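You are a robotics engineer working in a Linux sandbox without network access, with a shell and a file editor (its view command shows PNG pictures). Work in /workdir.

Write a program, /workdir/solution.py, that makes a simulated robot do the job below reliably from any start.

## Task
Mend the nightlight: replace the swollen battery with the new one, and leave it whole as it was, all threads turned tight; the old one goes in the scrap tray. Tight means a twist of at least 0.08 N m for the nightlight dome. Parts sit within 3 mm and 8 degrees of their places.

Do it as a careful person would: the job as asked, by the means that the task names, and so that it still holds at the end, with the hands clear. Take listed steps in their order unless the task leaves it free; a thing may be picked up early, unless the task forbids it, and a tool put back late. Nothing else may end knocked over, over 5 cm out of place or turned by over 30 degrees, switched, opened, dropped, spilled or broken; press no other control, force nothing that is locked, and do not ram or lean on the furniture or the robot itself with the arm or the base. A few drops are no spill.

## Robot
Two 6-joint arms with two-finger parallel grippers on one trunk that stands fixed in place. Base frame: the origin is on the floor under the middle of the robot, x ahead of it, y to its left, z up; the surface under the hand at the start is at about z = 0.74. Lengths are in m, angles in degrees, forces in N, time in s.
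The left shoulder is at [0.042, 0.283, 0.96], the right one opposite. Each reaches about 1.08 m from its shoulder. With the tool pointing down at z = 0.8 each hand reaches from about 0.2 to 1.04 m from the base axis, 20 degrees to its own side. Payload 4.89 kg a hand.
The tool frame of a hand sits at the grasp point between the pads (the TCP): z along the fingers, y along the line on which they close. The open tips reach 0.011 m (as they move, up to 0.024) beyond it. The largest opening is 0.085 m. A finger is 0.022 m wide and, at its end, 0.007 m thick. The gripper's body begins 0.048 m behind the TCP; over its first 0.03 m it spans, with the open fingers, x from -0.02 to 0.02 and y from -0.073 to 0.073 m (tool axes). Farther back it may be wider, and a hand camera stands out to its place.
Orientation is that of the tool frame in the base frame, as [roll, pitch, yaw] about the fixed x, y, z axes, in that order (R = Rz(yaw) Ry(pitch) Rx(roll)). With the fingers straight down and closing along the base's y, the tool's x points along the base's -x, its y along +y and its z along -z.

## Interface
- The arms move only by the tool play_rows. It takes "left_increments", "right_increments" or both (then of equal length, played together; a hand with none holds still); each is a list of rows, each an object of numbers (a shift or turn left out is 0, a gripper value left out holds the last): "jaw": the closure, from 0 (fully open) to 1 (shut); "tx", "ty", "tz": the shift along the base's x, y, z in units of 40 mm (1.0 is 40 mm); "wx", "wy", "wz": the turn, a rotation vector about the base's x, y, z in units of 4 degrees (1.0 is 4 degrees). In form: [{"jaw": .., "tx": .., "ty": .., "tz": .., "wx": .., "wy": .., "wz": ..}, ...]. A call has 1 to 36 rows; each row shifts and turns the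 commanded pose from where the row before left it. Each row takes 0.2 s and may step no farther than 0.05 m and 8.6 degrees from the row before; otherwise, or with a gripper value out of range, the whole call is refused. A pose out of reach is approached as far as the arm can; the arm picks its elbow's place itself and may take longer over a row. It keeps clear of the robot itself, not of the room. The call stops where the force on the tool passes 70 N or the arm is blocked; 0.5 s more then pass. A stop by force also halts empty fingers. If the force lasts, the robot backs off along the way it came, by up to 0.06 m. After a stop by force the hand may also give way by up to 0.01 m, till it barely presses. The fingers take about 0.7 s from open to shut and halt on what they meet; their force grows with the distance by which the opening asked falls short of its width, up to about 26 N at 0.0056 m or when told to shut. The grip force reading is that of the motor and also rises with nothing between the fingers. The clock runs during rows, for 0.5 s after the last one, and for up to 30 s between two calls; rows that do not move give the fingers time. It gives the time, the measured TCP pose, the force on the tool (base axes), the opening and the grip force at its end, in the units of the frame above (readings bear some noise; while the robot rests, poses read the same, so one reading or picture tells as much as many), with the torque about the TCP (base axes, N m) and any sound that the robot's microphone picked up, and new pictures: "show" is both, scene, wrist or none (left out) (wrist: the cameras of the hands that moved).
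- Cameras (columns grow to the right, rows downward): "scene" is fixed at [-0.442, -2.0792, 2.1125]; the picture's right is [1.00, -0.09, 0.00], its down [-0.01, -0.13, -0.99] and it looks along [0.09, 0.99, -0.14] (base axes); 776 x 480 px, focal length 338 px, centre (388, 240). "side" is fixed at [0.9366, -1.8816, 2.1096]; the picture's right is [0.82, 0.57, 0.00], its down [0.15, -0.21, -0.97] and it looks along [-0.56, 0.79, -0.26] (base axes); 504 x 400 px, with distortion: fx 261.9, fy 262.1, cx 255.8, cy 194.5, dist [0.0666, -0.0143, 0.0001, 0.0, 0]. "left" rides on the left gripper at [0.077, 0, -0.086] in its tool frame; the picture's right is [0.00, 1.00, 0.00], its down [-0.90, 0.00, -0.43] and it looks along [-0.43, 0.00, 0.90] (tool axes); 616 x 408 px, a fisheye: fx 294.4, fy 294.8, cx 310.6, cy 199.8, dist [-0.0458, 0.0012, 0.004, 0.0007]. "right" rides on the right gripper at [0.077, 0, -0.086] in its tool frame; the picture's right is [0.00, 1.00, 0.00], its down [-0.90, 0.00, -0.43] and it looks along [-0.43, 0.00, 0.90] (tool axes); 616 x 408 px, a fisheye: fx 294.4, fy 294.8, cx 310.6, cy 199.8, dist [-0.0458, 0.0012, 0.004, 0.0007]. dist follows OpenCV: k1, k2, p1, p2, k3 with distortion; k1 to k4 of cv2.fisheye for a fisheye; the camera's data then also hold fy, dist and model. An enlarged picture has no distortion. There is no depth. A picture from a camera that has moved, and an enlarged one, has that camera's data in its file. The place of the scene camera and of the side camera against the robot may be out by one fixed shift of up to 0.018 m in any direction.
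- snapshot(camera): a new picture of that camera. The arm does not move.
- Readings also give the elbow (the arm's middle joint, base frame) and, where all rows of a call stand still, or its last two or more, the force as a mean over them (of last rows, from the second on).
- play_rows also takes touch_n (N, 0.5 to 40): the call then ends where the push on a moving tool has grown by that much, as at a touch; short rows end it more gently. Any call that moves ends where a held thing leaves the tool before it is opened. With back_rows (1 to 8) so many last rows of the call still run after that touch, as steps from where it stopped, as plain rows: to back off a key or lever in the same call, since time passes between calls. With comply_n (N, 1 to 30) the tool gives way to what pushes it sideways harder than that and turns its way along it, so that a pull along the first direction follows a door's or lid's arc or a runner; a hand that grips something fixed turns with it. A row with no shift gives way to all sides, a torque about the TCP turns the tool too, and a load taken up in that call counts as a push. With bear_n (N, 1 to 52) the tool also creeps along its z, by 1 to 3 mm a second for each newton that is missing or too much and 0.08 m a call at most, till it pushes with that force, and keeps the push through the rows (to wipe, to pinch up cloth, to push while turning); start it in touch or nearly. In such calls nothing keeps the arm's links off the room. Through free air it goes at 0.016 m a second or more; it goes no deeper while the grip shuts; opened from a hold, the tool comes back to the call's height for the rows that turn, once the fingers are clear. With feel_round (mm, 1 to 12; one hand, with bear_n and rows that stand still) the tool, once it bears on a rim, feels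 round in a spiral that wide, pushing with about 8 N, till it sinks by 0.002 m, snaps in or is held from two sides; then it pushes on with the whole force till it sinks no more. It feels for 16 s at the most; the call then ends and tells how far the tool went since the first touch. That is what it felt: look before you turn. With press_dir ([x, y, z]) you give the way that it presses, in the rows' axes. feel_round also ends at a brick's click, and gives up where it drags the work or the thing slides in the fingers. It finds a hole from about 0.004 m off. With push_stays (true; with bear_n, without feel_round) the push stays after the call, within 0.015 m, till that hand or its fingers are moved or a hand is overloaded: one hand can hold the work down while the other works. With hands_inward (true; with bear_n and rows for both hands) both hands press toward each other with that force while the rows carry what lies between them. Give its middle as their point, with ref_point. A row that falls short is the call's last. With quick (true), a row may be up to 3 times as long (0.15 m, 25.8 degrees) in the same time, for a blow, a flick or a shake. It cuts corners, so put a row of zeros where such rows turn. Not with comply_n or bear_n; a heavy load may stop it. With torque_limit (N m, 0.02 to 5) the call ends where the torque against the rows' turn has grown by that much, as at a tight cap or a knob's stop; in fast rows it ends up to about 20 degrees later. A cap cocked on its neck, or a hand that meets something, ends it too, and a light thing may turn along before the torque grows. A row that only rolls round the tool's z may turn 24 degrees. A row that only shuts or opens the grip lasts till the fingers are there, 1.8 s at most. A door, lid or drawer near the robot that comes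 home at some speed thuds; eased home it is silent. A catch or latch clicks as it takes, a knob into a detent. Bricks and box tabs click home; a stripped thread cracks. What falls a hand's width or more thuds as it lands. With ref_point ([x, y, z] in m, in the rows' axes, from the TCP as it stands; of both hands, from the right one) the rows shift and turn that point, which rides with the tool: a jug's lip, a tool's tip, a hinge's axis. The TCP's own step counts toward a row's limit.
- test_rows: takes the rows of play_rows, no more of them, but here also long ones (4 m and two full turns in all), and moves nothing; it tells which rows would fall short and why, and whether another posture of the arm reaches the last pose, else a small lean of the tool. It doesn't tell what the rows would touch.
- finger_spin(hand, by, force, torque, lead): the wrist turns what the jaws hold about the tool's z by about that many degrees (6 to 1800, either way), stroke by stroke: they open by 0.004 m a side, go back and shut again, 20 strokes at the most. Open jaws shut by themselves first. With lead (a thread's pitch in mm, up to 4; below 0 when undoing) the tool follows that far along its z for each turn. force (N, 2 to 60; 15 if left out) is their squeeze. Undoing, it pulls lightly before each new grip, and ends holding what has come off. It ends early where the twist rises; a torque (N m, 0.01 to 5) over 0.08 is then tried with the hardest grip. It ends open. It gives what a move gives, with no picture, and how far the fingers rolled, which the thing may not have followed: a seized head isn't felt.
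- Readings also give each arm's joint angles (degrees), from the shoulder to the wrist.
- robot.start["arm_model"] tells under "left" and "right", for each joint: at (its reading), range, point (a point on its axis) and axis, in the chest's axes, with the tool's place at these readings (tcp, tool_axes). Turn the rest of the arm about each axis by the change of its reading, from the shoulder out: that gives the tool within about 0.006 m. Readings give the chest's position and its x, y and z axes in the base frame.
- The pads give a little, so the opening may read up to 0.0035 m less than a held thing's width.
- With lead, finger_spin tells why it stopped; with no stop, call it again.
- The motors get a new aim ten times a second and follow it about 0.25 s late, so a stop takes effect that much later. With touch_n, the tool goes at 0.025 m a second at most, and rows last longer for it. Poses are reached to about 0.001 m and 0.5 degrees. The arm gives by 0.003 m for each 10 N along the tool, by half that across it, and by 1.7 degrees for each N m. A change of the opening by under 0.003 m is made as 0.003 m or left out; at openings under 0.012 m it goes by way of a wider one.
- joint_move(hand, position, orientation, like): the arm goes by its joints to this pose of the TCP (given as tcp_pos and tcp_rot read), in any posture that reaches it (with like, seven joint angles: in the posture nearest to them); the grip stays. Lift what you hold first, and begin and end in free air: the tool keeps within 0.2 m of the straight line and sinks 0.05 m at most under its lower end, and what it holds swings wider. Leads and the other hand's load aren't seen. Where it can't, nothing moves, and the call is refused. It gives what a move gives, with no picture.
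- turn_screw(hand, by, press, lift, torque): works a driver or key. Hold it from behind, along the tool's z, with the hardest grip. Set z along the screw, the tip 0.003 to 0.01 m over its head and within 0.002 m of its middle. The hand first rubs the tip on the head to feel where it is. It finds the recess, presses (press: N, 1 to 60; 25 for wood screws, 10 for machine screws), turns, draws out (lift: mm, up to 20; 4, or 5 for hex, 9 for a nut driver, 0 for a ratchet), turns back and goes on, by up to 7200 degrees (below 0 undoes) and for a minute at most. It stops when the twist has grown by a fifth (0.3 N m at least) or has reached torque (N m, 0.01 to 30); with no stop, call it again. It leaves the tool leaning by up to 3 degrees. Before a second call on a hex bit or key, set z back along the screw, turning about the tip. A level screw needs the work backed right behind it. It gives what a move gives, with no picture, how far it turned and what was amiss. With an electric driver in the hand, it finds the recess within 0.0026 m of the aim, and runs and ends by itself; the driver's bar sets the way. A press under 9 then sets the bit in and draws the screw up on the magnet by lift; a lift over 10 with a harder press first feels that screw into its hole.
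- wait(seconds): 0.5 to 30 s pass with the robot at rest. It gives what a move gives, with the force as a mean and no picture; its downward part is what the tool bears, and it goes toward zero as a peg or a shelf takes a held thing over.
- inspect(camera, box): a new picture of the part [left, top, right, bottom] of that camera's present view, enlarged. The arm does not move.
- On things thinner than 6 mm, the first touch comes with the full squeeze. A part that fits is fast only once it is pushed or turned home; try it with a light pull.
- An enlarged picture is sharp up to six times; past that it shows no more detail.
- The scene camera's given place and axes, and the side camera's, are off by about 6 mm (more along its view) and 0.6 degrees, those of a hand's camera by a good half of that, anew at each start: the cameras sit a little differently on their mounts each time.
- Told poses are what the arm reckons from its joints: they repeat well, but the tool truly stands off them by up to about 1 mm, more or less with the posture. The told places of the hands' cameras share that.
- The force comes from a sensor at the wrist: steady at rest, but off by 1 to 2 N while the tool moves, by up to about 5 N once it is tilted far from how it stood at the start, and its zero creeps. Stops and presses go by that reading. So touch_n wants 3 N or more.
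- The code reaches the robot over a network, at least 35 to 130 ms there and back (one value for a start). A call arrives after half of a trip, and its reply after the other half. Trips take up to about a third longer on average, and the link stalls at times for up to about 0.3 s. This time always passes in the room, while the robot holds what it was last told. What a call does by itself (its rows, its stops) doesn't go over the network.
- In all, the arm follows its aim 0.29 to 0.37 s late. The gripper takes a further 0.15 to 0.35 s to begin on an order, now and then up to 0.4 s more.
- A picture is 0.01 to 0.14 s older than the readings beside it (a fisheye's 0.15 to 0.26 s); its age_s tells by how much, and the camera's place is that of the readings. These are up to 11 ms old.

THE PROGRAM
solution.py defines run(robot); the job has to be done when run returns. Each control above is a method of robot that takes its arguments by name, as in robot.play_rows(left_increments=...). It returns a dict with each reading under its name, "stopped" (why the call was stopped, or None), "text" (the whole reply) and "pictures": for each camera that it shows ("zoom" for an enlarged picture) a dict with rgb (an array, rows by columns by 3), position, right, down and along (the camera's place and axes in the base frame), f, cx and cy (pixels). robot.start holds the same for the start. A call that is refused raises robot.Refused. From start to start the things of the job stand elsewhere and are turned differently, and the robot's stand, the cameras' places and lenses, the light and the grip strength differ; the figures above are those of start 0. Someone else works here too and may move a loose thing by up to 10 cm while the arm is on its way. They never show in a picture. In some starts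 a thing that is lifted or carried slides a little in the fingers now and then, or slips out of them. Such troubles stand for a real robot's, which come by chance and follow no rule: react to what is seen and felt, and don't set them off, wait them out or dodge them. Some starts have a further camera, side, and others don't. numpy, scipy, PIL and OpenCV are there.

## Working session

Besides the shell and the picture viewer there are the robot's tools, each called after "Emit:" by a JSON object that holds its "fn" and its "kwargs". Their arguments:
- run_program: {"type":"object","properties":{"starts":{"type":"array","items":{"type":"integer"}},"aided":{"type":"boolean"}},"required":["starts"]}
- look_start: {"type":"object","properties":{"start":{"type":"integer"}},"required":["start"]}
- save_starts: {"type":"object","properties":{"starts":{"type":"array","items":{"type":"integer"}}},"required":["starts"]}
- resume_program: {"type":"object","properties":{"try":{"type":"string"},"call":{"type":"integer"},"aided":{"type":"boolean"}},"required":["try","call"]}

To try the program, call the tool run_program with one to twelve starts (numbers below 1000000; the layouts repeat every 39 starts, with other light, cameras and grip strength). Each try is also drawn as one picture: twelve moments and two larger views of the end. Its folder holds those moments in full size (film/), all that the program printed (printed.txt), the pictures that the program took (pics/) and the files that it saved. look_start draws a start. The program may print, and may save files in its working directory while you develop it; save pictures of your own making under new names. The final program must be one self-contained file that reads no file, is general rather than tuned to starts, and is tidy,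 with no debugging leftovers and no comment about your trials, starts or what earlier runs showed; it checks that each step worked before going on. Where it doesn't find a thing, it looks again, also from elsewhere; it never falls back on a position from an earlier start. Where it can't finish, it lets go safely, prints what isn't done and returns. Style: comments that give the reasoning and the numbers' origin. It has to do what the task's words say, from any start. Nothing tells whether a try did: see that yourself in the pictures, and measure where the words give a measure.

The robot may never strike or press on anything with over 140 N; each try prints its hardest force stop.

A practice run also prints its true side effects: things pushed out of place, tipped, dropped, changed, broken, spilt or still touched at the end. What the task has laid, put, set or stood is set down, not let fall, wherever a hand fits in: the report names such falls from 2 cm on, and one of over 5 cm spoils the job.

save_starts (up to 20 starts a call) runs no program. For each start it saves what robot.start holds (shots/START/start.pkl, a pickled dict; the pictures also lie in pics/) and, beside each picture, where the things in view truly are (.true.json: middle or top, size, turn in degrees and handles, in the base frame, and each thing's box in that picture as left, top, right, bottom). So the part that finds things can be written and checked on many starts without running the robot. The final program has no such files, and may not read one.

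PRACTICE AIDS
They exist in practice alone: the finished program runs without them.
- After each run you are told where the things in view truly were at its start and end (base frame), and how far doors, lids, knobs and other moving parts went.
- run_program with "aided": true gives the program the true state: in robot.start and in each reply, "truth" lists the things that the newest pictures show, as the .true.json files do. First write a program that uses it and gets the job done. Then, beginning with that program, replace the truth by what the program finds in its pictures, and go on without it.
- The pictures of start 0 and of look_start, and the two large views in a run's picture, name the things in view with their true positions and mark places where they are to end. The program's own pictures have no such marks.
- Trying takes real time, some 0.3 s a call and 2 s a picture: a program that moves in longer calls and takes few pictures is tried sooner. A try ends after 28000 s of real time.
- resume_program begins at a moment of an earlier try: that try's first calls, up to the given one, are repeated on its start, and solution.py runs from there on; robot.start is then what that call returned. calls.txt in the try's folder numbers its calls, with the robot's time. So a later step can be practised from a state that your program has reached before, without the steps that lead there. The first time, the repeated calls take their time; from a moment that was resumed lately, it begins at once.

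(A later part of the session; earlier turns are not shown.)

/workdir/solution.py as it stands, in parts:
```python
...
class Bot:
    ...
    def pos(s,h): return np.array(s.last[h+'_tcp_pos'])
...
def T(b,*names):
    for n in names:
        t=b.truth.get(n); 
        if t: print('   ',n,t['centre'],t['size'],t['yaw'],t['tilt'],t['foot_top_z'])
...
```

View /workdir/v/a.png

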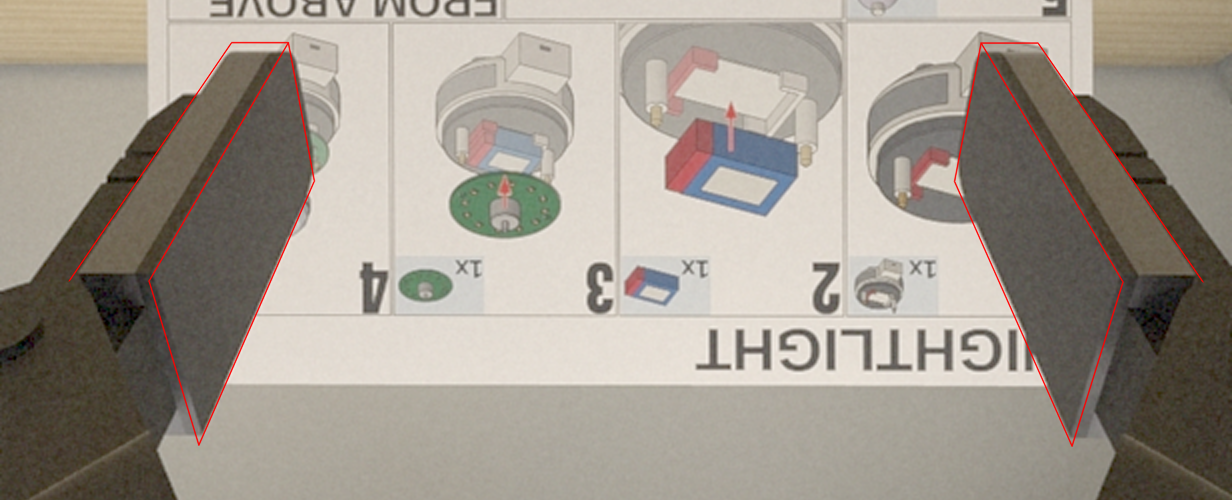

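```bash
cd /workdir; cat > aided.py <<'E'
import numpy as np, cv2, pickle
from scipy.spatial.transform import Rotation
TABLE=0.74
SHOULDER={'left':np.array([0.06,0.42]),'right':np.array([0.06,-0.42])}
def turn(yaw):
    c,s=np.cos(np.radians(yaw)),np.sin(np.radians(yaw)); return np.array([[c,-s],[s,c]])
def wrap(a,p=360): return (a+p/2)%p-p/2
def tool_axes(yaw,tilt=0):
    return Rotation.from_euler('ZY',[yaw,-tilt],degrees=True).as_matrix()@np.diag([-1.,1,-1])
def tip_reach(gap): return np.sqrt(0.0571**2-(gap/2-0.005)**2)-0.032
LOG=[]; TRUTH={}
class Hand:
    def __init__(s,robot,name):
        s.robot,s.name=robot,name; s.take(robot.start); s.yaw=0; s.tilt=0; s.p=s.pos.copy(); s.R=s.axes.copy()
    def take(s,o):
        n=s.name; s.pos=np.array(o[n+'_tcp_pos']); s.axes=Rotation.from_euler('xyz',o[n+'_tcp_rot'],degrees=True).as_matrix()
        s.gap=o[n+'_finger_gap']; s.force=np.array(o[n+'_wrist_force']); s.torque=np.array(o[n+'_torque']); s.joints=o[n+'_joint angles']
        s.heard=o.get('heard') or ''; s.stopped=o['stopped']; s.t=o['t']
        ex=[l for l in o['text'].split('\n') if not l.startswith(('t:','left_','right_','chest','head ')) and 'joints allow' not in l and 'changed by as much' not in l]
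        if ex: print('      ',n,o['t'],ex)
        return o
    def resync(s):
        s.p=s.pos.copy(); s.R=s.axes.copy()
        x=s.axes[:,1]; yaw=np.degrees(np.arctan2(-x[0],x[1]))
        near=(s.joints[0]-s.joints[6])*(1 if s.name=='right' else -1)
        s.yaw=near+wrap(yaw-near)
    def play(s,rows,**k):
        return s.take(s.robot.play_rows(**{s.name+'_increments':rows},**k))
    def go(s,xy=None,z=None,yaw=None,tilt=None,gap=None,step=0.03,touch=None,rest=0,about=None):
        p=s.p.copy()
        if xy is not None: p[:2]=xy[:2]
        if z is not None: p[2]=z
        yaw=s.yaw if yaw is None else yaw; tilt=s.tilt if tilt is None else tilt
        n=int(np.ceil(max(np.linalg.norm(p-s.p)/step,np.hypot(yaw-s.yaw,tilt-s.tilt)/min(7,step*400),1)))
        rows=[];R=s.R
        for i in range(1,n+1):
            R2=tool_axes(s.yaw+(yaw-s.yaw)*i/n,s.tilt+(tilt-s.tilt)*i/n)
            w=Rotation.from_matrix(R2@R.T).as_rotvec(degrees=True); R=R2
            rows.append(dict(zip(('tx','ty','tz','wx','wy','wz'),map(float,np.r_[(p-s.p)/n/0.04,w/4]))))
        if gap is not None: rows[0]['jaw']=float(np.clip(1-gap/0.0853,0,1))
        rows+=[{}]*rest
        k={} if touch is None else {'touch_n':touch}
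        p0=s.p
        for i in range(0,len(rows),36):
            s.play(rows[i:i+36],**k)
            if s.stopped: break
        s.yaw,s.tilt=yaw,tilt
        if s.stopped:
            d=p-p0
            if 'lies on the row' in s.stopped and d@d>0: s.p=p0+d*((s.pos-p0)@d/(d@d)); s.R=R
            else: s.resync()
            return False
        s.R=R; s.p=p+0.3*(s.pos-p)*(rest>0 and np.linalg.norm(s.force)<3)
        if np.linalg.norm(s.pos-p)>0.003: print('   SHORT',s.name,p,s.pos)
        return True
    def grip(s,gap=0):
        s.play([{'jaw':float(np.clip(1-gap/0.0853,0,1))}]); return s.gap
    def bear(s,f,**k):
        s.play([{}]*4,bear_n=f,**k); s.p=s.pos.copy(); return s.heard
    def look(s,tag,P=None,half=110):
        if P is None: o=s.robot.snapshot(camera=s.name); pic=o['pictures'][s.name]
        else:
            q=s.axes.T@(np.array(P)-s.pos)-[0.077,0,-0.086]
            x,y,z=q[1],q@[-0.903,0,-0.43],q@[-0.43,0,0.903]; r=np.hypot(x,y)+1e-9; th=np.arctan2(r,z); d=294.4*th*(1-0.0458*th*th)/r
            u=int(np.clip(310.6+x*d,half,616-half)); v=int(np.clip(199.8+y*d,half,408-half))
            o=s.robot.inspect(camera=s.name,box=[u-half,v-half,u+half,v+half]); pic=o['pictures']['zoom']
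        tr={t['name']:t for t in o.get('truth',[])}; TRUTH.update(tr)
        LOG.append(dict(tag=tag,hand=s.name,pic={**pic,'rgb':cv2.imencode('.png',pic['rgb'])[1]},pos=s.pos.copy(),axes=s.axes.copy(),gap=s.gap,truth=dict(TRUTH),t=s.t))
def tr(n):
    t=TRUTH[n]; return np.array(t['centre'][:2]),t['yaw']+90
def rep(h,n,tag):
    t=TRUTH[n]; print(f"{tag}: {n} rel {np.round(h.axes.T@(np.array(t['centre'])-h.pos)*1000,1)} at {t['centre']} dyaw {wrap(t['yaw']+90-h.yaw):.0f} tilt {t['tilt']} gap {h.gap} t {h.t}")
def seg(P,a,b):
    d=b-a; t=np.clip((P-a)@d/max(d@d,1e-9),0,1); return np.linalg.norm(P-a-t[...,None]*d,axis=-1)
def run(robot):
    try: job(robot)
    finally: pickle.dump(LOG,open('log.pkl','wb'))
def job(robot):
    TRUTH.update({t['name']:t for t in robot.start['truth']})
    L,R=Hand(robot,'left'),Hand(robot,'right')
    L.go([0.68,0.22],1.14,0,6,rest=2); R.go([0.68,-0.22],1.14,0,6,rest=2)
    L.look('survey'); R.look('survey')
    R.go([0.76,-0.40],1.0,0,0,rest=2); R.look('fingers',[0.76,-0.40,1.0],150)
    bat,beta=tr('new battery'); scrap,_=tr('scrap tray')
    edge=0.57 if scrap[0]<0.845 else 0.62 if scrap[0]<0.89 else 0.67
    L.go(bat+[-0.02,0],0.93,0,0,rest=2); L.look('fingers',L.pos,150)
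    def hold(first):
        c,lam=tr('nightlight dome' if first else 'nightlight base')
        if not first: c=c+turn(lam)@[0.011,0]
        else:
            L.go(c+[-0.12,0.02],0.95,0,15,rest=2); L.look('lamp',[*c,0.82],130); c,lam=tr('nightlight dome')
        for k in range(3):
            L.go(c+turn(lam)@[-0.12,0],0.90,lam,25,rest=2,gap=0.075); L.look('lamp' if first else 'base',[*c,0.81],150)
            c0=c; c,lam=tr('nightlight base'); c=c+turn(lam)@[0.011,0]
            if np.linalg.norm(c-c0)<0.01: break
        L.go(c+turn(lam)@[-0.072-0.023,0],0.767+0.033,lam,35,rest=2); L.look('pregrasp',[*(c+turn(lam)@[-0.06,0]),0.77],150)
        L.go(c+turn(lam)@[-0.072,0],0.767,touch=5); L.grip(); print('hold',L.gap,L.force,L.torque)
        return c,lam
    def let_go():
        L.grip(0.07); L.go(L.p[:2]+turn(L.yaw)@[-0.04,0],0.83); L.go(L.p[:2]+[-0.01,0],0.92,tilt=20)
    home,lam0=hold(True)
    G=np.stack(np.meshgrid(np.arange(edge+0.09,0.95,0.005),np.arange(-0.25,0.25,0.005)),-1).reshape(-1,2); G=np.vstack([home,G])
    ok=(np.linalg.norm(G-SHOULDER['right'],axis=1)<0.85)&(np.linalg.norm(G-SHOULDER['left'],axis=1)<0.875)
    W=G[ok][np.argmin(np.linalg.norm(G[ok]-home,axis=1))]; lam=np.clip(lam0,-45,20)
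    print('drag',home,lam0,'->',W,lam)
    L.go(W+turn(lam)@[-0.072,0],yaw=lam,step=0.008,rest=2); print('dragged',L.force,L.torque,L.gap); L.look('holder')
    rep(L,'nightlight base','dragged')
    R.go([0.68,-0.30],1.10,0,3,rest=2); R.look('park')
    gate=W+turn(lam)@[0,-0.15]
    G=np.stack(np.meshgrid(np.arange(edge,0.95,0.01),np.arange(-0.55,0,0.01)),-1).reshape(-1,2)
    spots={}; obs=[(scrap,0.082)]
    for n,r in (('dome',0.056),('board',0.046),('lens',0.05)):
        ok=(G[:,0]>edge+r+0.015)&(np.linalg.norm(G-SHOULDER['right'],axis=1)<0.85)&(seg(G,W,W+turn(lam)@[-0.35,0])>0.17)
        for o,ro in obs: ok&=np.linalg.norm(G-o,axis=1)>r+ro+0.015
        if n=='dome': ok&=(seg(G,gate,scrap)>0.16)&(np.linalg.norm(G-gate,axis=1)>0.28)&(G[:,0]<edge+0.2)
        else: ok&=np.linalg.norm(G-spots['dome'],axis=1)>0.17
        spots[n]=G[ok][np.argmin(np.linalg.norm(G[ok]-gate,axis=1))]; obs.append((spots[n],r))
    print(spots)
    # dome
    R.go(gate,0.97,lam,0,gap=0.06); R.go(W,0.95,rest=2); R.look('knob',[*W,0.86],120); c,_=tr('nightlight dome')
    R.go(c,0.93); R.go(z=0.9055,touch=4); R.grip(); print('knob',R.gap,R.force)
    o=R.take(robot.finger_spin(hand='right',by=-720,force=25,lead=-4)); R.resync(); rolled=o['fingers rolled']; print('spun',R.pos,R.yaw)
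    L.look('holder')
    R.go(z=0.94,step=0.006); R.go(z=1.002,step=0.015); R.go(gate,yaw=lam,rest=2); R.look('dome_held',R.pos+[0,0,-0.04],130); rep(R,'nightlight dome','gate')
    R.go(z=0.89); R.go(spots['dome'],rest=2); R.look('dome_held',R.pos+[0,0,-0.04],130);rep(R,'nightlight dome','spot')
    R.go(z=0.87); R.go(z=0.855,touch=3,step=0.002); print('down',R.pos); R.grip(0.06); R.go(z=0.91,rest=2); R.look('dome_parked',[*spots['dome'],0.82],120)
    R.go(gate,0.92)
    def out(n,name,z,gap,zc,zp,zl,yaw,spot):
        R.go(gate,zl,yaw,gap=gap); R.go(W,zl,rest=2); R.look(n+'_on',[*W,zc],110); c,l=tr(name); 
        R.go(c,z+0.012,yaw=yaw+wrap(l-lam)*(n!='lens'),step=0.015); R.go(z=z,touch=4); R.grip(); print(n,'grip',R.gap,R.force)
        fs=[]
        for k in range(4):
            R.go(z=z+0.004*(k+1),step=0.002); fs.append((R.pos[2],R.force[2]))
        print('pull',fs)
        R.go(z=z+0.04,rest=2); R.look(n+'_held',R.pos+[0,0,-0.015],120); rep(R,name,'lifted'); print(TRUTH['nightlight base'])
        R.go(gate); R.go(z=zp+0.045); R.go(spot,rest=2); R.look(n+'_held',R.pos+[0,0,-0.015],120); rep(R,name,'spot')
        R.go(z=zp+0.008); R.go(z=zp-0.006,touch=3,step=0.002); print('down',R.pos); R.grip(gap); R.go(z=zp+0.055,rest=2); R.look(n+'_parked',[*spot,0.75],110)
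    out('lens','prism lens',0.8562,0.075,0.84,0.761,0.905,lam,spots['lens'])
    out('board','light board',0.844,0.044,0.82,0.768,0.885,lam,spots['board'])
    out('old','swollen battery',0.8205,0.054,0.80,0.771,0.87,lam+90,tr('scrap tray')[0])
    R.go(z=0.92,yaw=lam)
    let_go()
    bat,beta=tr('new battery')
    L.go(bat,0.92,beta-90,0,gap=0.054)
    for k in range(3):
        L.go(bat,0.82,beta-90,rest=2); L.look('new_parked',[*bat,0.755],100); b0=bat; bat,beta=tr('new battery')
        if np.linalg.norm(b0-bat)<0.01: break
    L.go(bat,0.79,beta-90); L.go(z=0.7715,touch=4); L.grip(); L.go(z=0.81,rest=2); L.look('new_held',L.pos+[0,0,-0.015],120); rep(L,'new battery','lifted')
    L.go(z=0.875); L.go(W+turn(lam)@[0,-0.03],yaw=lam-90,rest=2); L.look('cradle',[*W,0.80],130)
    c,l=tr('nightlight base'); c=c+turn(l)@[0.011,0]
    L.go(c,0.865,l-90,rest=2); L.look('new_held',L.pos+[0,0,-0.03],130); rep(L,'new battery','over')
    b,beta=tr('new battery'); L.go(c+L.pos[:2]-b,0.835,step=0.01); L.go(z=0.816,touch=3,step=0.002); print('battery touch',L.pos)
    if L.pos[2]>0.8235: L.bear(8,feel_round=4); print('felt',L.pos)
    print('bear',L.bear(24),L.pos,L.force)
    L.grip(0.054); L.go(z=0.87,rest=2); L.look('new_on',[*W,0.80],110); rep(L,'new battery','in')
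    L.go(W+[-0.05,0.05],0.92,lam); W,lam=hold(False)
    def back(n,name,z,gap,zc,zp,zl,hi):
        for k in range(3):
            c,l=tr(name); R.go(c,zp+0.055,lam,gap=gap,rest=2); R.look(n+'_parked',[*c,zp-0.015],110); c0=c; c,l=tr(name)
            if np.linalg.norm(c-c0)<0.01: break
        R.go(c,zp+0.012,l if n=='board' else lam,step=0.015); R.go(z=zp,touch=4); R.grip(); R.go(z=zp+0.04,rest=2); R.look(n+'_held',R.pos+[0,0,-0.02],130); rep(R,name,'lifted')
        R.go(gate); R.go(z=zl); R.go(W,yaw=lam,rest=2); R.look(n+'_held',R.pos+[0,0,-0.025],130); rep(R,name,'over')
        c,l=tr('nightlight base'); c=c+turn(l)@[0.011,0]; b,_=tr(name)
        R.go(c+R.pos[:2]-b,z+0.014,step=0.01); R.go(z=z-0.004,touch=3,step=0.002); print(n,'touch',R.pos,R.force)
        if R.pos[2]>z+hi: R.bear(8,feel_round=4); print('felt',R.pos)
    R.go(gate,0.92); R.go(W,0.885,lam,rest=2); R.look('new_on',[*W,0.80],110); R.go(gate)
    back('board','light board',0.844,0.044,0.82,0.768,0.885,0.003); print('bear',R.bear(24),R.pos,R.force)
    R.grip(0.044); R.go(z=0.885,rest=2); R.look('board_on',[*W,0.82],110); rep(R,'light board','in'); R.go(gate)
    back('lens','prism lens',0.8562,0.075,0.84,0.7612,0.885,0.003)
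    R.grip(0.075); R.go(z=0.905,rest=2); R.look('lens_on',[*W,0.84],110); rep(R,'prism lens','in'); R.go(gate,0.92); R.go(spots['dome'],gap=0.06)
    back('dome','nightlight dome',0.9095,0.06,0.86,0.8635,1.002,0.003)
    L.look('holder')
    o=R.take(robot.finger_spin(hand='right',by=720,force=25,lead=4,torque=0.2)); R.resync(); print('spun',R.pos,R.yaw)
    L.look('holder')
    R.go(z=0.96,gap=0.06); R.go(yaw=lam,rest=2); R.look('knob',[*W,0.86],120); rep(R,'nightlight dome','end'); R.go([0.68,-0.25],1.05,0)
    L.go(home+turn(lam0)@[-0.072,0],yaw=lam0,step=0.008,rest=2); let_go(); L.go([0.68,0.22],1.1,0,6,rest=2); L.look('survey')
E
cp aided.py solution.py
```

```text
(no output)
```

Emit:
{"fn": "run_program", "kwargs": {"starts": [21,36], "aided": true}}

```text
start 21: the program ran to its end; ended at 374 s after 201 calls; force stops 0; side effects: none; picture: runs/016_start21/film.png
truly, at the start (base frame, m): nightlight base middle [0.894, 0.142, 0.782], turned -90.0 degrees; prism lens middle [0.905, 0.142, 0.851], turned -90.0 degrees; new battery middle [0.838, 0.31, 0.753], turned -88.0 degrees; light board middle [0.905, 0.142, 0.83], turned -90.0 degrees; nightlight dome middle [0.905, 0.142, 0.842], turned -90.0 degrees; lamp scrap top [0.912, -0.314, 0.744], turned -89.0 degrees; spares tray middle [0.838, 0.31, 0.746], turned -88.0 degrees; scrap tray middle [0.912, -0.314, 0.746], turned -89.0 degrees
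truly, at the end (base frame, m): nightlight base middle [0.892, 0.142, 0.782], turned -91.0 degrees; prism lens middle [0.903, 0.143, 0.851], turned -90.0 degrees; light board middle [0.903, 0.142, 0.83], turned -90.0 degrees; nightlight dome middle [0.903, 0.142, 0.842], turned -85.0 degrees; swollen battery middle [0.912, -0.314, 0.753], turned -90.0 degrees; lamp scrap top [0.912, -0.314, 0.744], turned -89.0 degrees; scrap tray middle [0.912, -0.314, 0.746], turned -89.0 degrees; spares tray middle [0.838, 0.31, 0.746], turned -88.0 degrees
truly, parts that move: mailer right front ear turns from 90 (shut) to 0 (open) degrees: -0 at the start, -0 to -0 on the way, -0 at the end; mailer front wall turns from 90 (shut) to 0 (open) degrees: 0 at the start, 0 to 0 on the way, 0 at the end; mailer left front ear turns from 90 (shut) to 0 (open) degrees: -0 at the start, -0 to -0 on the way, -0 at the end
0454 0.87  ] [0.7666 0.0477 0.857 ]
in: new battery rel [-2.5  3.5 55. ] at [0.77, 0.045, 0.802] dyaw 90 tilt 0 gap 0.054 t 228.9
   SHORT left [0.72  0.095 0.92 ] [0.718  0.097  0.9103]
   SHORT left [0.65  0.045 0.9  ] [0.6481 0.0471 0.8907]
   SHORT left [0.675 0.045 0.8  ] [0.6741 0.0458 0.7935]
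   SHORT left [0.698 0.045 0.767] [0.6972 0.0458 0.762 ]
hold 0.0439 [-0.9 -3.3  4.4] [0.03 0.14 0.01]
lifted: light board rel [ 0.6 -0.2 14.2] at [0.77, -0.13, 0.794] dyaw 0 tilt 0 gap 0.0239 t 254.6
over: light board rel [-0.2  0.2 14.6] at [0.77, 0.045, 0.87] dyaw 0 tilt 0 gap 0.0239 t 258.9
board touch [0.769  0.0459 0.8455] [ 0.9 -1.5  1.1]
       right 264.1 ['heard: snap']
bear snap [0.7693 0.0457 0.8444] [-4.  -3.7 21. ]
   SHORT right [0.7693 0.0457 0.885 ] [0.769  0.0454 0.873 ]
in: light board rel [ 0.3  0.5 43. ] at [0.769, 0.046, 0.83] dyaw 0 tilt 0 gap 0.0436 t 267.5
   SHORT right [ 0.77   -0.105   0.8814] [ 0.7696 -0.1049  0.8732]
   SHORT right [ 0.9    -0.5     0.8162] [ 0.9    -0.4998  0.8084]
   SHORT right [ 0.9    -0.5     0.7732] [ 0.9    -0.4995  0.7684]
   SHORT right [ 0.9    -0.5     0.7612] [ 0.9004 -0.4998  0.7565]
   SHORT right [ 0.9    -0.5     0.8012] [ 0.9001 -0.4996  0.7957]
lifted: prism lens rel [ 0.1 -0.4  4.7] at [0.9, -0.5, 0.791] dyaw 0 tilt 0 gap 0.054 t 279.5
   SHORT right [ 0.77    -0.105    0.79955] [ 0.7698 -0.1046  0.796 ]
   SHORT right [ 0.77  -0.105  0.885] [ 0.7698 -0.1048  0.8814]
   SHORT right [0.77  0.045 0.885] [0.7694 0.0452 0.8815]
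over: prism lens rel [ 0.4 -0.2  4.5] at [0.769, 0.045, 0.877] dyaw 0 tilt 0 gap 0.054 t 286.4
lens touch [0.7695 0.046  0.8556] [ 0.  -0.8  1. ]
in: prism lens rel [ 0.4 -0.2 54. ] at [0.769, 0.046, 0.851] dyaw 0 tilt 0 gap 0.0752 t 293.1
lifted: nightlight dome rel [-0.5 -0.6 65.2] at [0.772, -0.389, 0.838] dyaw 4 tilt 0 gap 0.032 t 304.4
over: nightlight dome rel [ 0.  -0.5 65.7] at [0.77, 0.045, 0.936] dyaw 4 tilt 0 gap 0.032 t 310.7
dome touch [0.7688 0.0458 0.9113] [-1.  -0.7  1.4]
       right 354.9 ['fingers rolled: 372.0', 'strokes: 5', 'stopped: the twist at the wrist rose to the torque asked for']
spun [0.7689 0.0455 0.9078] 38.90104720499439
end: nightlight dome rel [ -0.4  -0.9 118.2] at [0.769, 0.045, 0.842] dyaw 5 tilt 0 gap 0.0596 t 358.2
   SHORT left [0.833 0.142 0.767] [0.8304 0.1425 0.7641]
   SHORT left [0.793 0.142 0.83 ] [0.7911 0.1423 0.8273]
   SHORT left [0.783 0.142 0.92 ] [0.7812 0.143  0.9173]
   SHORT left [0.68 0.22 1.1 ] [0.6779 0.2211 1.0968]

start 36: the program ran to its end; ended at 396 s after 202 calls; force stops 0; side effects: none; picture: runs/016_start36/film.png
truly, at the start (base frame, m): nightlight base middle [0.757, 0.049, 0.782], turned -41.0 degrees; prism lens middle [0.764, 0.058, 0.851], turned -41.0 degrees; new battery middle [0.804, 0.261, 0.753], turned -90.0 degrees; light board middle [0.764, 0.058, 0.83], turned -41.0 degrees; nightlight dome middle [0.764, 0.058, 0.842], turned -41.0 degrees; lamp scrap top [0.809, -0.323, 0.744], turned -125.0 degrees; scrap tray middle [0.809, -0.323, 0.746], turned -125.0 degrees; spares tray middle [0.804, 0.261, 0.746], turned -90.0 degrees
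truly, at the end (base frame, m): nightlight base middle [0.756, 0.049, 0.782], turned -41.0 degrees; prism lens middle [0.763, 0.057, 0.851], turned -44.0 degrees; light board middle [0.763, 0.057, 0.83], turned -41.0 degrees; nightlight dome middle [0.763, 0.057, 0.842], turned -37.0 degrees; swollen battery middle [0.808, -0.323, 0.753], turned -70.0 degrees; lamp scrap top [0.809, -0.323, 0.744], turned -125.0 degrees; scrap tray middle [0.809, -0.323, 0.746], turned -125.0 degrees; spares tray middle [0.804, 0.261, 0.746], turned -90.0 degrees
0.64593696 0.00916788 0.9       ] [0.6466 0.0101 0.8925]
   SHORT left [0.66911656 0.01853305 0.8       ] [0.6696 0.0193 0.7946]
   SHORT left [0.69044178 0.027149   0.767     ] [0.691  0.0277 0.7632]
hold 0.0449 [ 0.9 -0.3  3.6] [0.11 0.17 0.06]
lifted: light board rel [-0.6 -0.3 14.1] at [0.83, -0.101, 0.794] dyaw 0 tilt 0 gap 0.0241 t 272.7
over: light board rel [-1.1 -0.3 13.6] at [0.758, 0.054, 0.872] dyaw 0 tilt 0 gap 0.0241 t 277.4
board touch [0.7559 0.054  0.8454] [-0.1 -0.7  0.6]
       right 282.9 ['heard: snap']
bear snap [0.756  0.0535 0.8439] [-4.8 -4.1 22.2]
   SHORT right [0.756  0.0535 0.885 ] [0.7562 0.0535 0.8735]
in: light board rel [-0.9  0.2 43.5] at [0.757, 0.054, 0.83] dyaw 0 tilt 0 gap 0.0435 t 286.2
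   SHORT right [ 0.81130302 -0.08595389  0.88155   ] [ 0.811  -0.0855  0.8729]
   SHORT right [ 0.73   -0.15    0.8162] [ 0.7296 -0.1496  0.8076]
   SHORT right [ 0.73   -0.15    0.7732] [ 0.7299 -0.1496  0.7672]
   SHORT right [ 0.73   -0.15    0.7612] [ 0.7298 -0.1497  0.7556]
   SHORT right [ 0.73   -0.15    0.8012] [ 0.7293 -0.1495  0.7951]
lifted: prism lens rel [1.4 0.  4.1] at [0.728, -0.15, 0.791] dyaw -2 tilt 0 gap 0.0541 t 296.5
   SHORT right [ 0.81130302 -0.08595389  0.79937   ] [ 0.8112 -0.0851  0.7953]
   SHORT right [ 0.81130302 -0.08595389  0.885     ] [ 0.811  -0.0858  0.8805]
   SHORT right [0.75719902 0.05412067 0.885     ] [0.7572 0.0536 0.8809]
over: prism lens rel [ 1.3 -0.1  3.9] at [0.756, 0.053, 0.877] dyaw -2 tilt 0 gap 0.0541 t 301.9
   SHORT right [0.75839902 0.05472067 0.8702    ] [0.7585 0.0547 0.8667]
lens touch [0.758  0.0547 0.862 ] [-1.2  0.3 -0.5]
       right 313.2 ['the right tool went since the first touch: [-0.001, -0.0024, 0.0004]', 'stopped in row 4 (right hand): it sank and bears again, or is held from two sides; the commanded pose is now the measured one']
felt [0.7571 0.0522 0.8556]
in: prism lens rel [ 0.6  0.1 54.3] at [0.757, 0.053, 0.851] dyaw -3 tilt 0 gap 0.0748 t 316.1
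lifted: nightlight dome rel [ 0.1 -0.8 64. ] at [0.65, -0.35, 0.84] dyaw -1 tilt 0 gap 0.032 t 328.6
over: nightlight dome rel [ 0.4 -0.8 64.2] at [0.758, 0.054, 0.938] dyaw -1 tilt 0 gap 0.032 t 335.5
dome touch [0.7563 0.0538 0.9096] [-0.6 -0.8  0.3]
       right 379.3 ['fingers rolled: 358.0', 'strokes: 5', 'stopped: the twist at the wrist rose to the torque asked for']
spun [0.7555 0.0537 0.9065] 11.218151045812998
end: nightlight dome rel [ -0.8  -0.7 117.4] at [0.757, 0.054, 0.842] dyaw 4 tilt 0 gap 0.0595 t 382.1
```

```bash
cd /workdir; ls runs | tail -2; cat runs/*_start21/printed.txt | sed 's/np.float64//g' | cut -c1-220
```

```text
016_start21
016_start36
hold 0.0439 [-0.2 -1.1  1.4] [0.1  0.24 0.07]
drag [0.905 0.142] 0.0 -> [0.77  0.045] 0.0
dragged [4.1 0.7 1.3] [0.1  0.24 0.13] 0.0439
dragged: nightlight base rel [-59.7   0.2  22. ] at [0.761, 0.046, 0.783] dyaw 0 tilt 0 gap 0.0439 t 25.7
{'dome': array([ 0.77, -0.39]), 'board': array([ 0.77, -0.13]), 'lens': array([ 0.9, -0.5])}
knob 0.032 [ 0.3 -2.   1.4]
       right 74.7 ['fingers rolled: -530.0', 'strokes: 4', 'stopped: it has come off its thread and is still held']
spun [0.7705 0.046  0.9164] 170.0005235969148
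gate: nightlight dome rel [-0.3 -0.1 64.4] at [0.771, -0.104, 0.938] dyaw 0 tilt 1 gap 0.032 t 84.2
spot: nightlight dome rel [-0.2 -0.1 64. ] at [0.771, -0.389, 0.826] dyaw 0 tilt 1 gap 0.032 t 88.8
down [ 0.7709 -0.3888  0.8639]
lens grip 0.054 [ 0.8 -0.5  1.2]
pull [((0.8602), (-0.3)), ((0.864), (-0.8)), ((0.8681), (-0.8)), ((0.872), (-0.6))]
lifted: prism lens rel [ 0.1 -0.1  4.9] at [0.77, 0.046, 0.891] dyaw 0 tilt 0 gap 0.054 t 111.6
{'name': 'nightlight base', 'centre': [0.759, 0.046, 0.783], 'size': [0.108, 0.13, 0.085], 'yaw': -90.0, 'tilt': 0, 'foot_top_z': [0.74, 0.825]}
spot: prism lens rel [0.1 0.2 5.4] at [0.9, -0.5, 0.801] dyaw 0 tilt 0 gap 0.054 t 118.9
down [ 0.9004 -0.5002  0.7614]
board grip 0.0239 [0.8 0.4 0.6]
       right 135.7 ['heard: pop']
pull [((0.8478), (-0.6)), ((0.8517), (-0.5)), ((0.8554), (-1.0)), ((0.8591), (-0.6))]
lifted: light board rel [-0.4 -0.5 13.4] at [0.77, 0.045, 0.87] dyaw 0 tilt 0 gap 0.0239 t 140.8
{'name': 'nightlight base', 'centre': [0.759, 0.046, 0.783], 'size': [0.108, 0.13, 0.085], 'yaw': -90.0, 'tilt': 0, 'foot_top_z': [0.74, 0.825]}
spot: light board rel [ 0.2  0.  13.7] at [0.77, -0.13, 0.799] dyaw 0 tilt 0 gap 0.0239 t 145.2
down [ 0.7698 -0.1303  0.7678]
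old grip 0.034 [ 0.5 -0.3  1. ]
   SHORT right [0.77   0.046  0.8285] [0.7698 0.0456 0.8253]
       right 164.9 ['heard: pop']
pull [((0.8216), (-4.7)), ((0.8253), (-8.4)), ((0.8323), (-0.7)), ((0.8357), (-0.7))]
lifted: swollen battery rel [-0.1 -0.2 18.4] at [0.77, 0.046, 0.841] dyaw -90 tilt 0 gap 0.034 t 167.5
{'name': 'nightlight base', 'centre': [0.759, 0.046, 0.783], 'size': [0.108, 0.13, 0.085], 'yaw': -90.0, 'tilt': 0, 'foot_top_z': [0.74, 0.825]}
spot: swollen battery rel [-0.3  0.1 18.5] at [0.912, -0.314, 0.797] dyaw -90 tilt 0 gap 0.034 t 173.3
down [ 0.9124 -0.3142  0.7716]
lifted: new battery rel [-0.4 -0.4 18.9] at [0.837, 0.31, 0.791] dyaw 90 tilt 0 gap 0.034 t 197.6
over: new battery rel [-1.   0.4 22.6] at [0.77, 0.045, 0.842] dyaw 90 tilt 1 gap 0.034 t 203.8
battery touch [0.7694 0.0471 0.8266]
       left 224.3 ['the left tool went since the first touch: [-0.0007, -0.0015, 0.0]']
felt [0.7689 0.0454 0.8263]
       left 225.8 ['heard: snap']
bear snap [0.7689 0.0454 0.8247] [ 0.9 -2.7 23.2]
   SHORT left [0.7689 0.0454 0.87  ] [0.7666 0.0477 0.857 ]
in: new battery rel [-2.5  3.5 55. ] at [0.77, 0.045, 0.802] dyaw 90 tilt 0 gap 0.054 t 228.9
   SHORT left [0.72  0.095 0.92 ] [0.718  0.097  0.9103]
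   SHORT left [0.65  0.045 0.9  ] [0.6481 0.0471 0.8907]
   SHORT left [0.675 0.045 0.8  ] [0.6741 0.0458 0.7935]
   SHORT left [0.698 0.045 0.767] [0.6972 0.0458 0.762 ]
hold 0.0439 [-0.9 -3.3  4.4] [0.03 0.14 0.01]
lifted: light board rel [ 0.6 -0.2 14.2] at [0.77, -0.13, 0.794] dyaw 0 tilt 0 gap 0.0239 t 254.6
over: light board rel [-0.2  0.2 14.6] at [0.77, 0.045, 0.87] dyaw 0 tilt 0 gap 0.0239 t 258.9
board touch [0.769  0.0459 0.8455] [ 0.9 -1.5  1.1]
       right 264.1 ['heard: snap']
bear snap [0.7693 0.0457 0.8444] [-4.  -3.7 21. ]
   SHORT right [0.7693 0.0457 0.885 ] [0.769  0.0454 0.873 ]
in: light board rel [ 0.3  0.5 43. ] at [0.769, 0.046, 0.83] dyaw 0 tilt 0 gap 0.0436 t 267.5
   SHORT right [ 0.77   -0.105   0.8814] [ 0.7696 -0.1049  0.8732]
   SHORT right [ 0.9    -0.5     0.8162] [ 0.9    -0.4998  0.8084]
   SHORT right [ 0.9    -0.5     0.7732] [ 0.9    -0.4995  0.7684]
   SHORT right [ 0.9    -0.5     0.7612] [ 0.9004 -0.4998  0.7565]
   SHORT right [ 0.9    -0.5     0.8012] [ 0.9001 -0.4996  0.7957]
lifted: prism lens rel [ 0.1 -0.4  4.7] at [0.9, -0.5, 0.791] dyaw 0 tilt 0 gap 0.054 t 279.5
   SHORT right [ 0.77    -0.105    0.79955] [ 0.7698 -0.1046  0.796 ]
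   SHORT right [ 0.77  -0.105  0.885] [ 0.7698 -0.1048  0.8814]
   SHORT right [0.77  0.045 0.885] [0.7694 0.0452 0.8815]
over: prism lens rel [ 0.4 -0.2  4.5] at [0.769, 0.045, 0.877] dyaw 0 tilt 0 gap 0.054 t 286.4
lens touch [0.7695 0.046  0.8556] [ 0.  -0.8  1. ]
in: prism lens rel [ 0.4 -0.2 54. ] at [0.769, 0.046, 0.851] dyaw 0 tilt 0 gap 0.0752 t 293.1
lifted: nightlight dome rel [-0.5 -0.6 65.2] at [0.772, -0.389, 0.838] dyaw 4 tilt 0 gap 0.032 t 304.4
over: nightlight dome rel [ 0.  -0.5 65.7] at [0.77, 0.045, 0.936] dyaw 4 tilt 0 gap 0.032 t 310.7
dome touch [0.7688 0.0458 0.9113] [-1.  -0.7  1.4]
       right 354.9 ['fingers rolled: 372.0', 'strokes: 5', 'stopped: the twist at the wrist rose to the torque asked for']
spun [0.7689 0.0455 0.9078] 38.90104720499439
end: nightlight dome rel [ -0.4  -0.9 118.2] at [0.769, 0.045, 0.842] dyaw 5 tilt 0 gap 0.0596 t 358.2
   SHORT left [0.833 0.142 0.767] [0.8304 0.1425 0.7641]
   SHORT left [0.793 0.142 0.83 ] [0.7911 0.1423 0.8273]
   SHORT left [0.783 0.142 0.92 ] [0.7812 0.143  0.9173]
   SHORT left [0.68 0.22 1.1 ] [0.6779 0.2211 1.0968]
```

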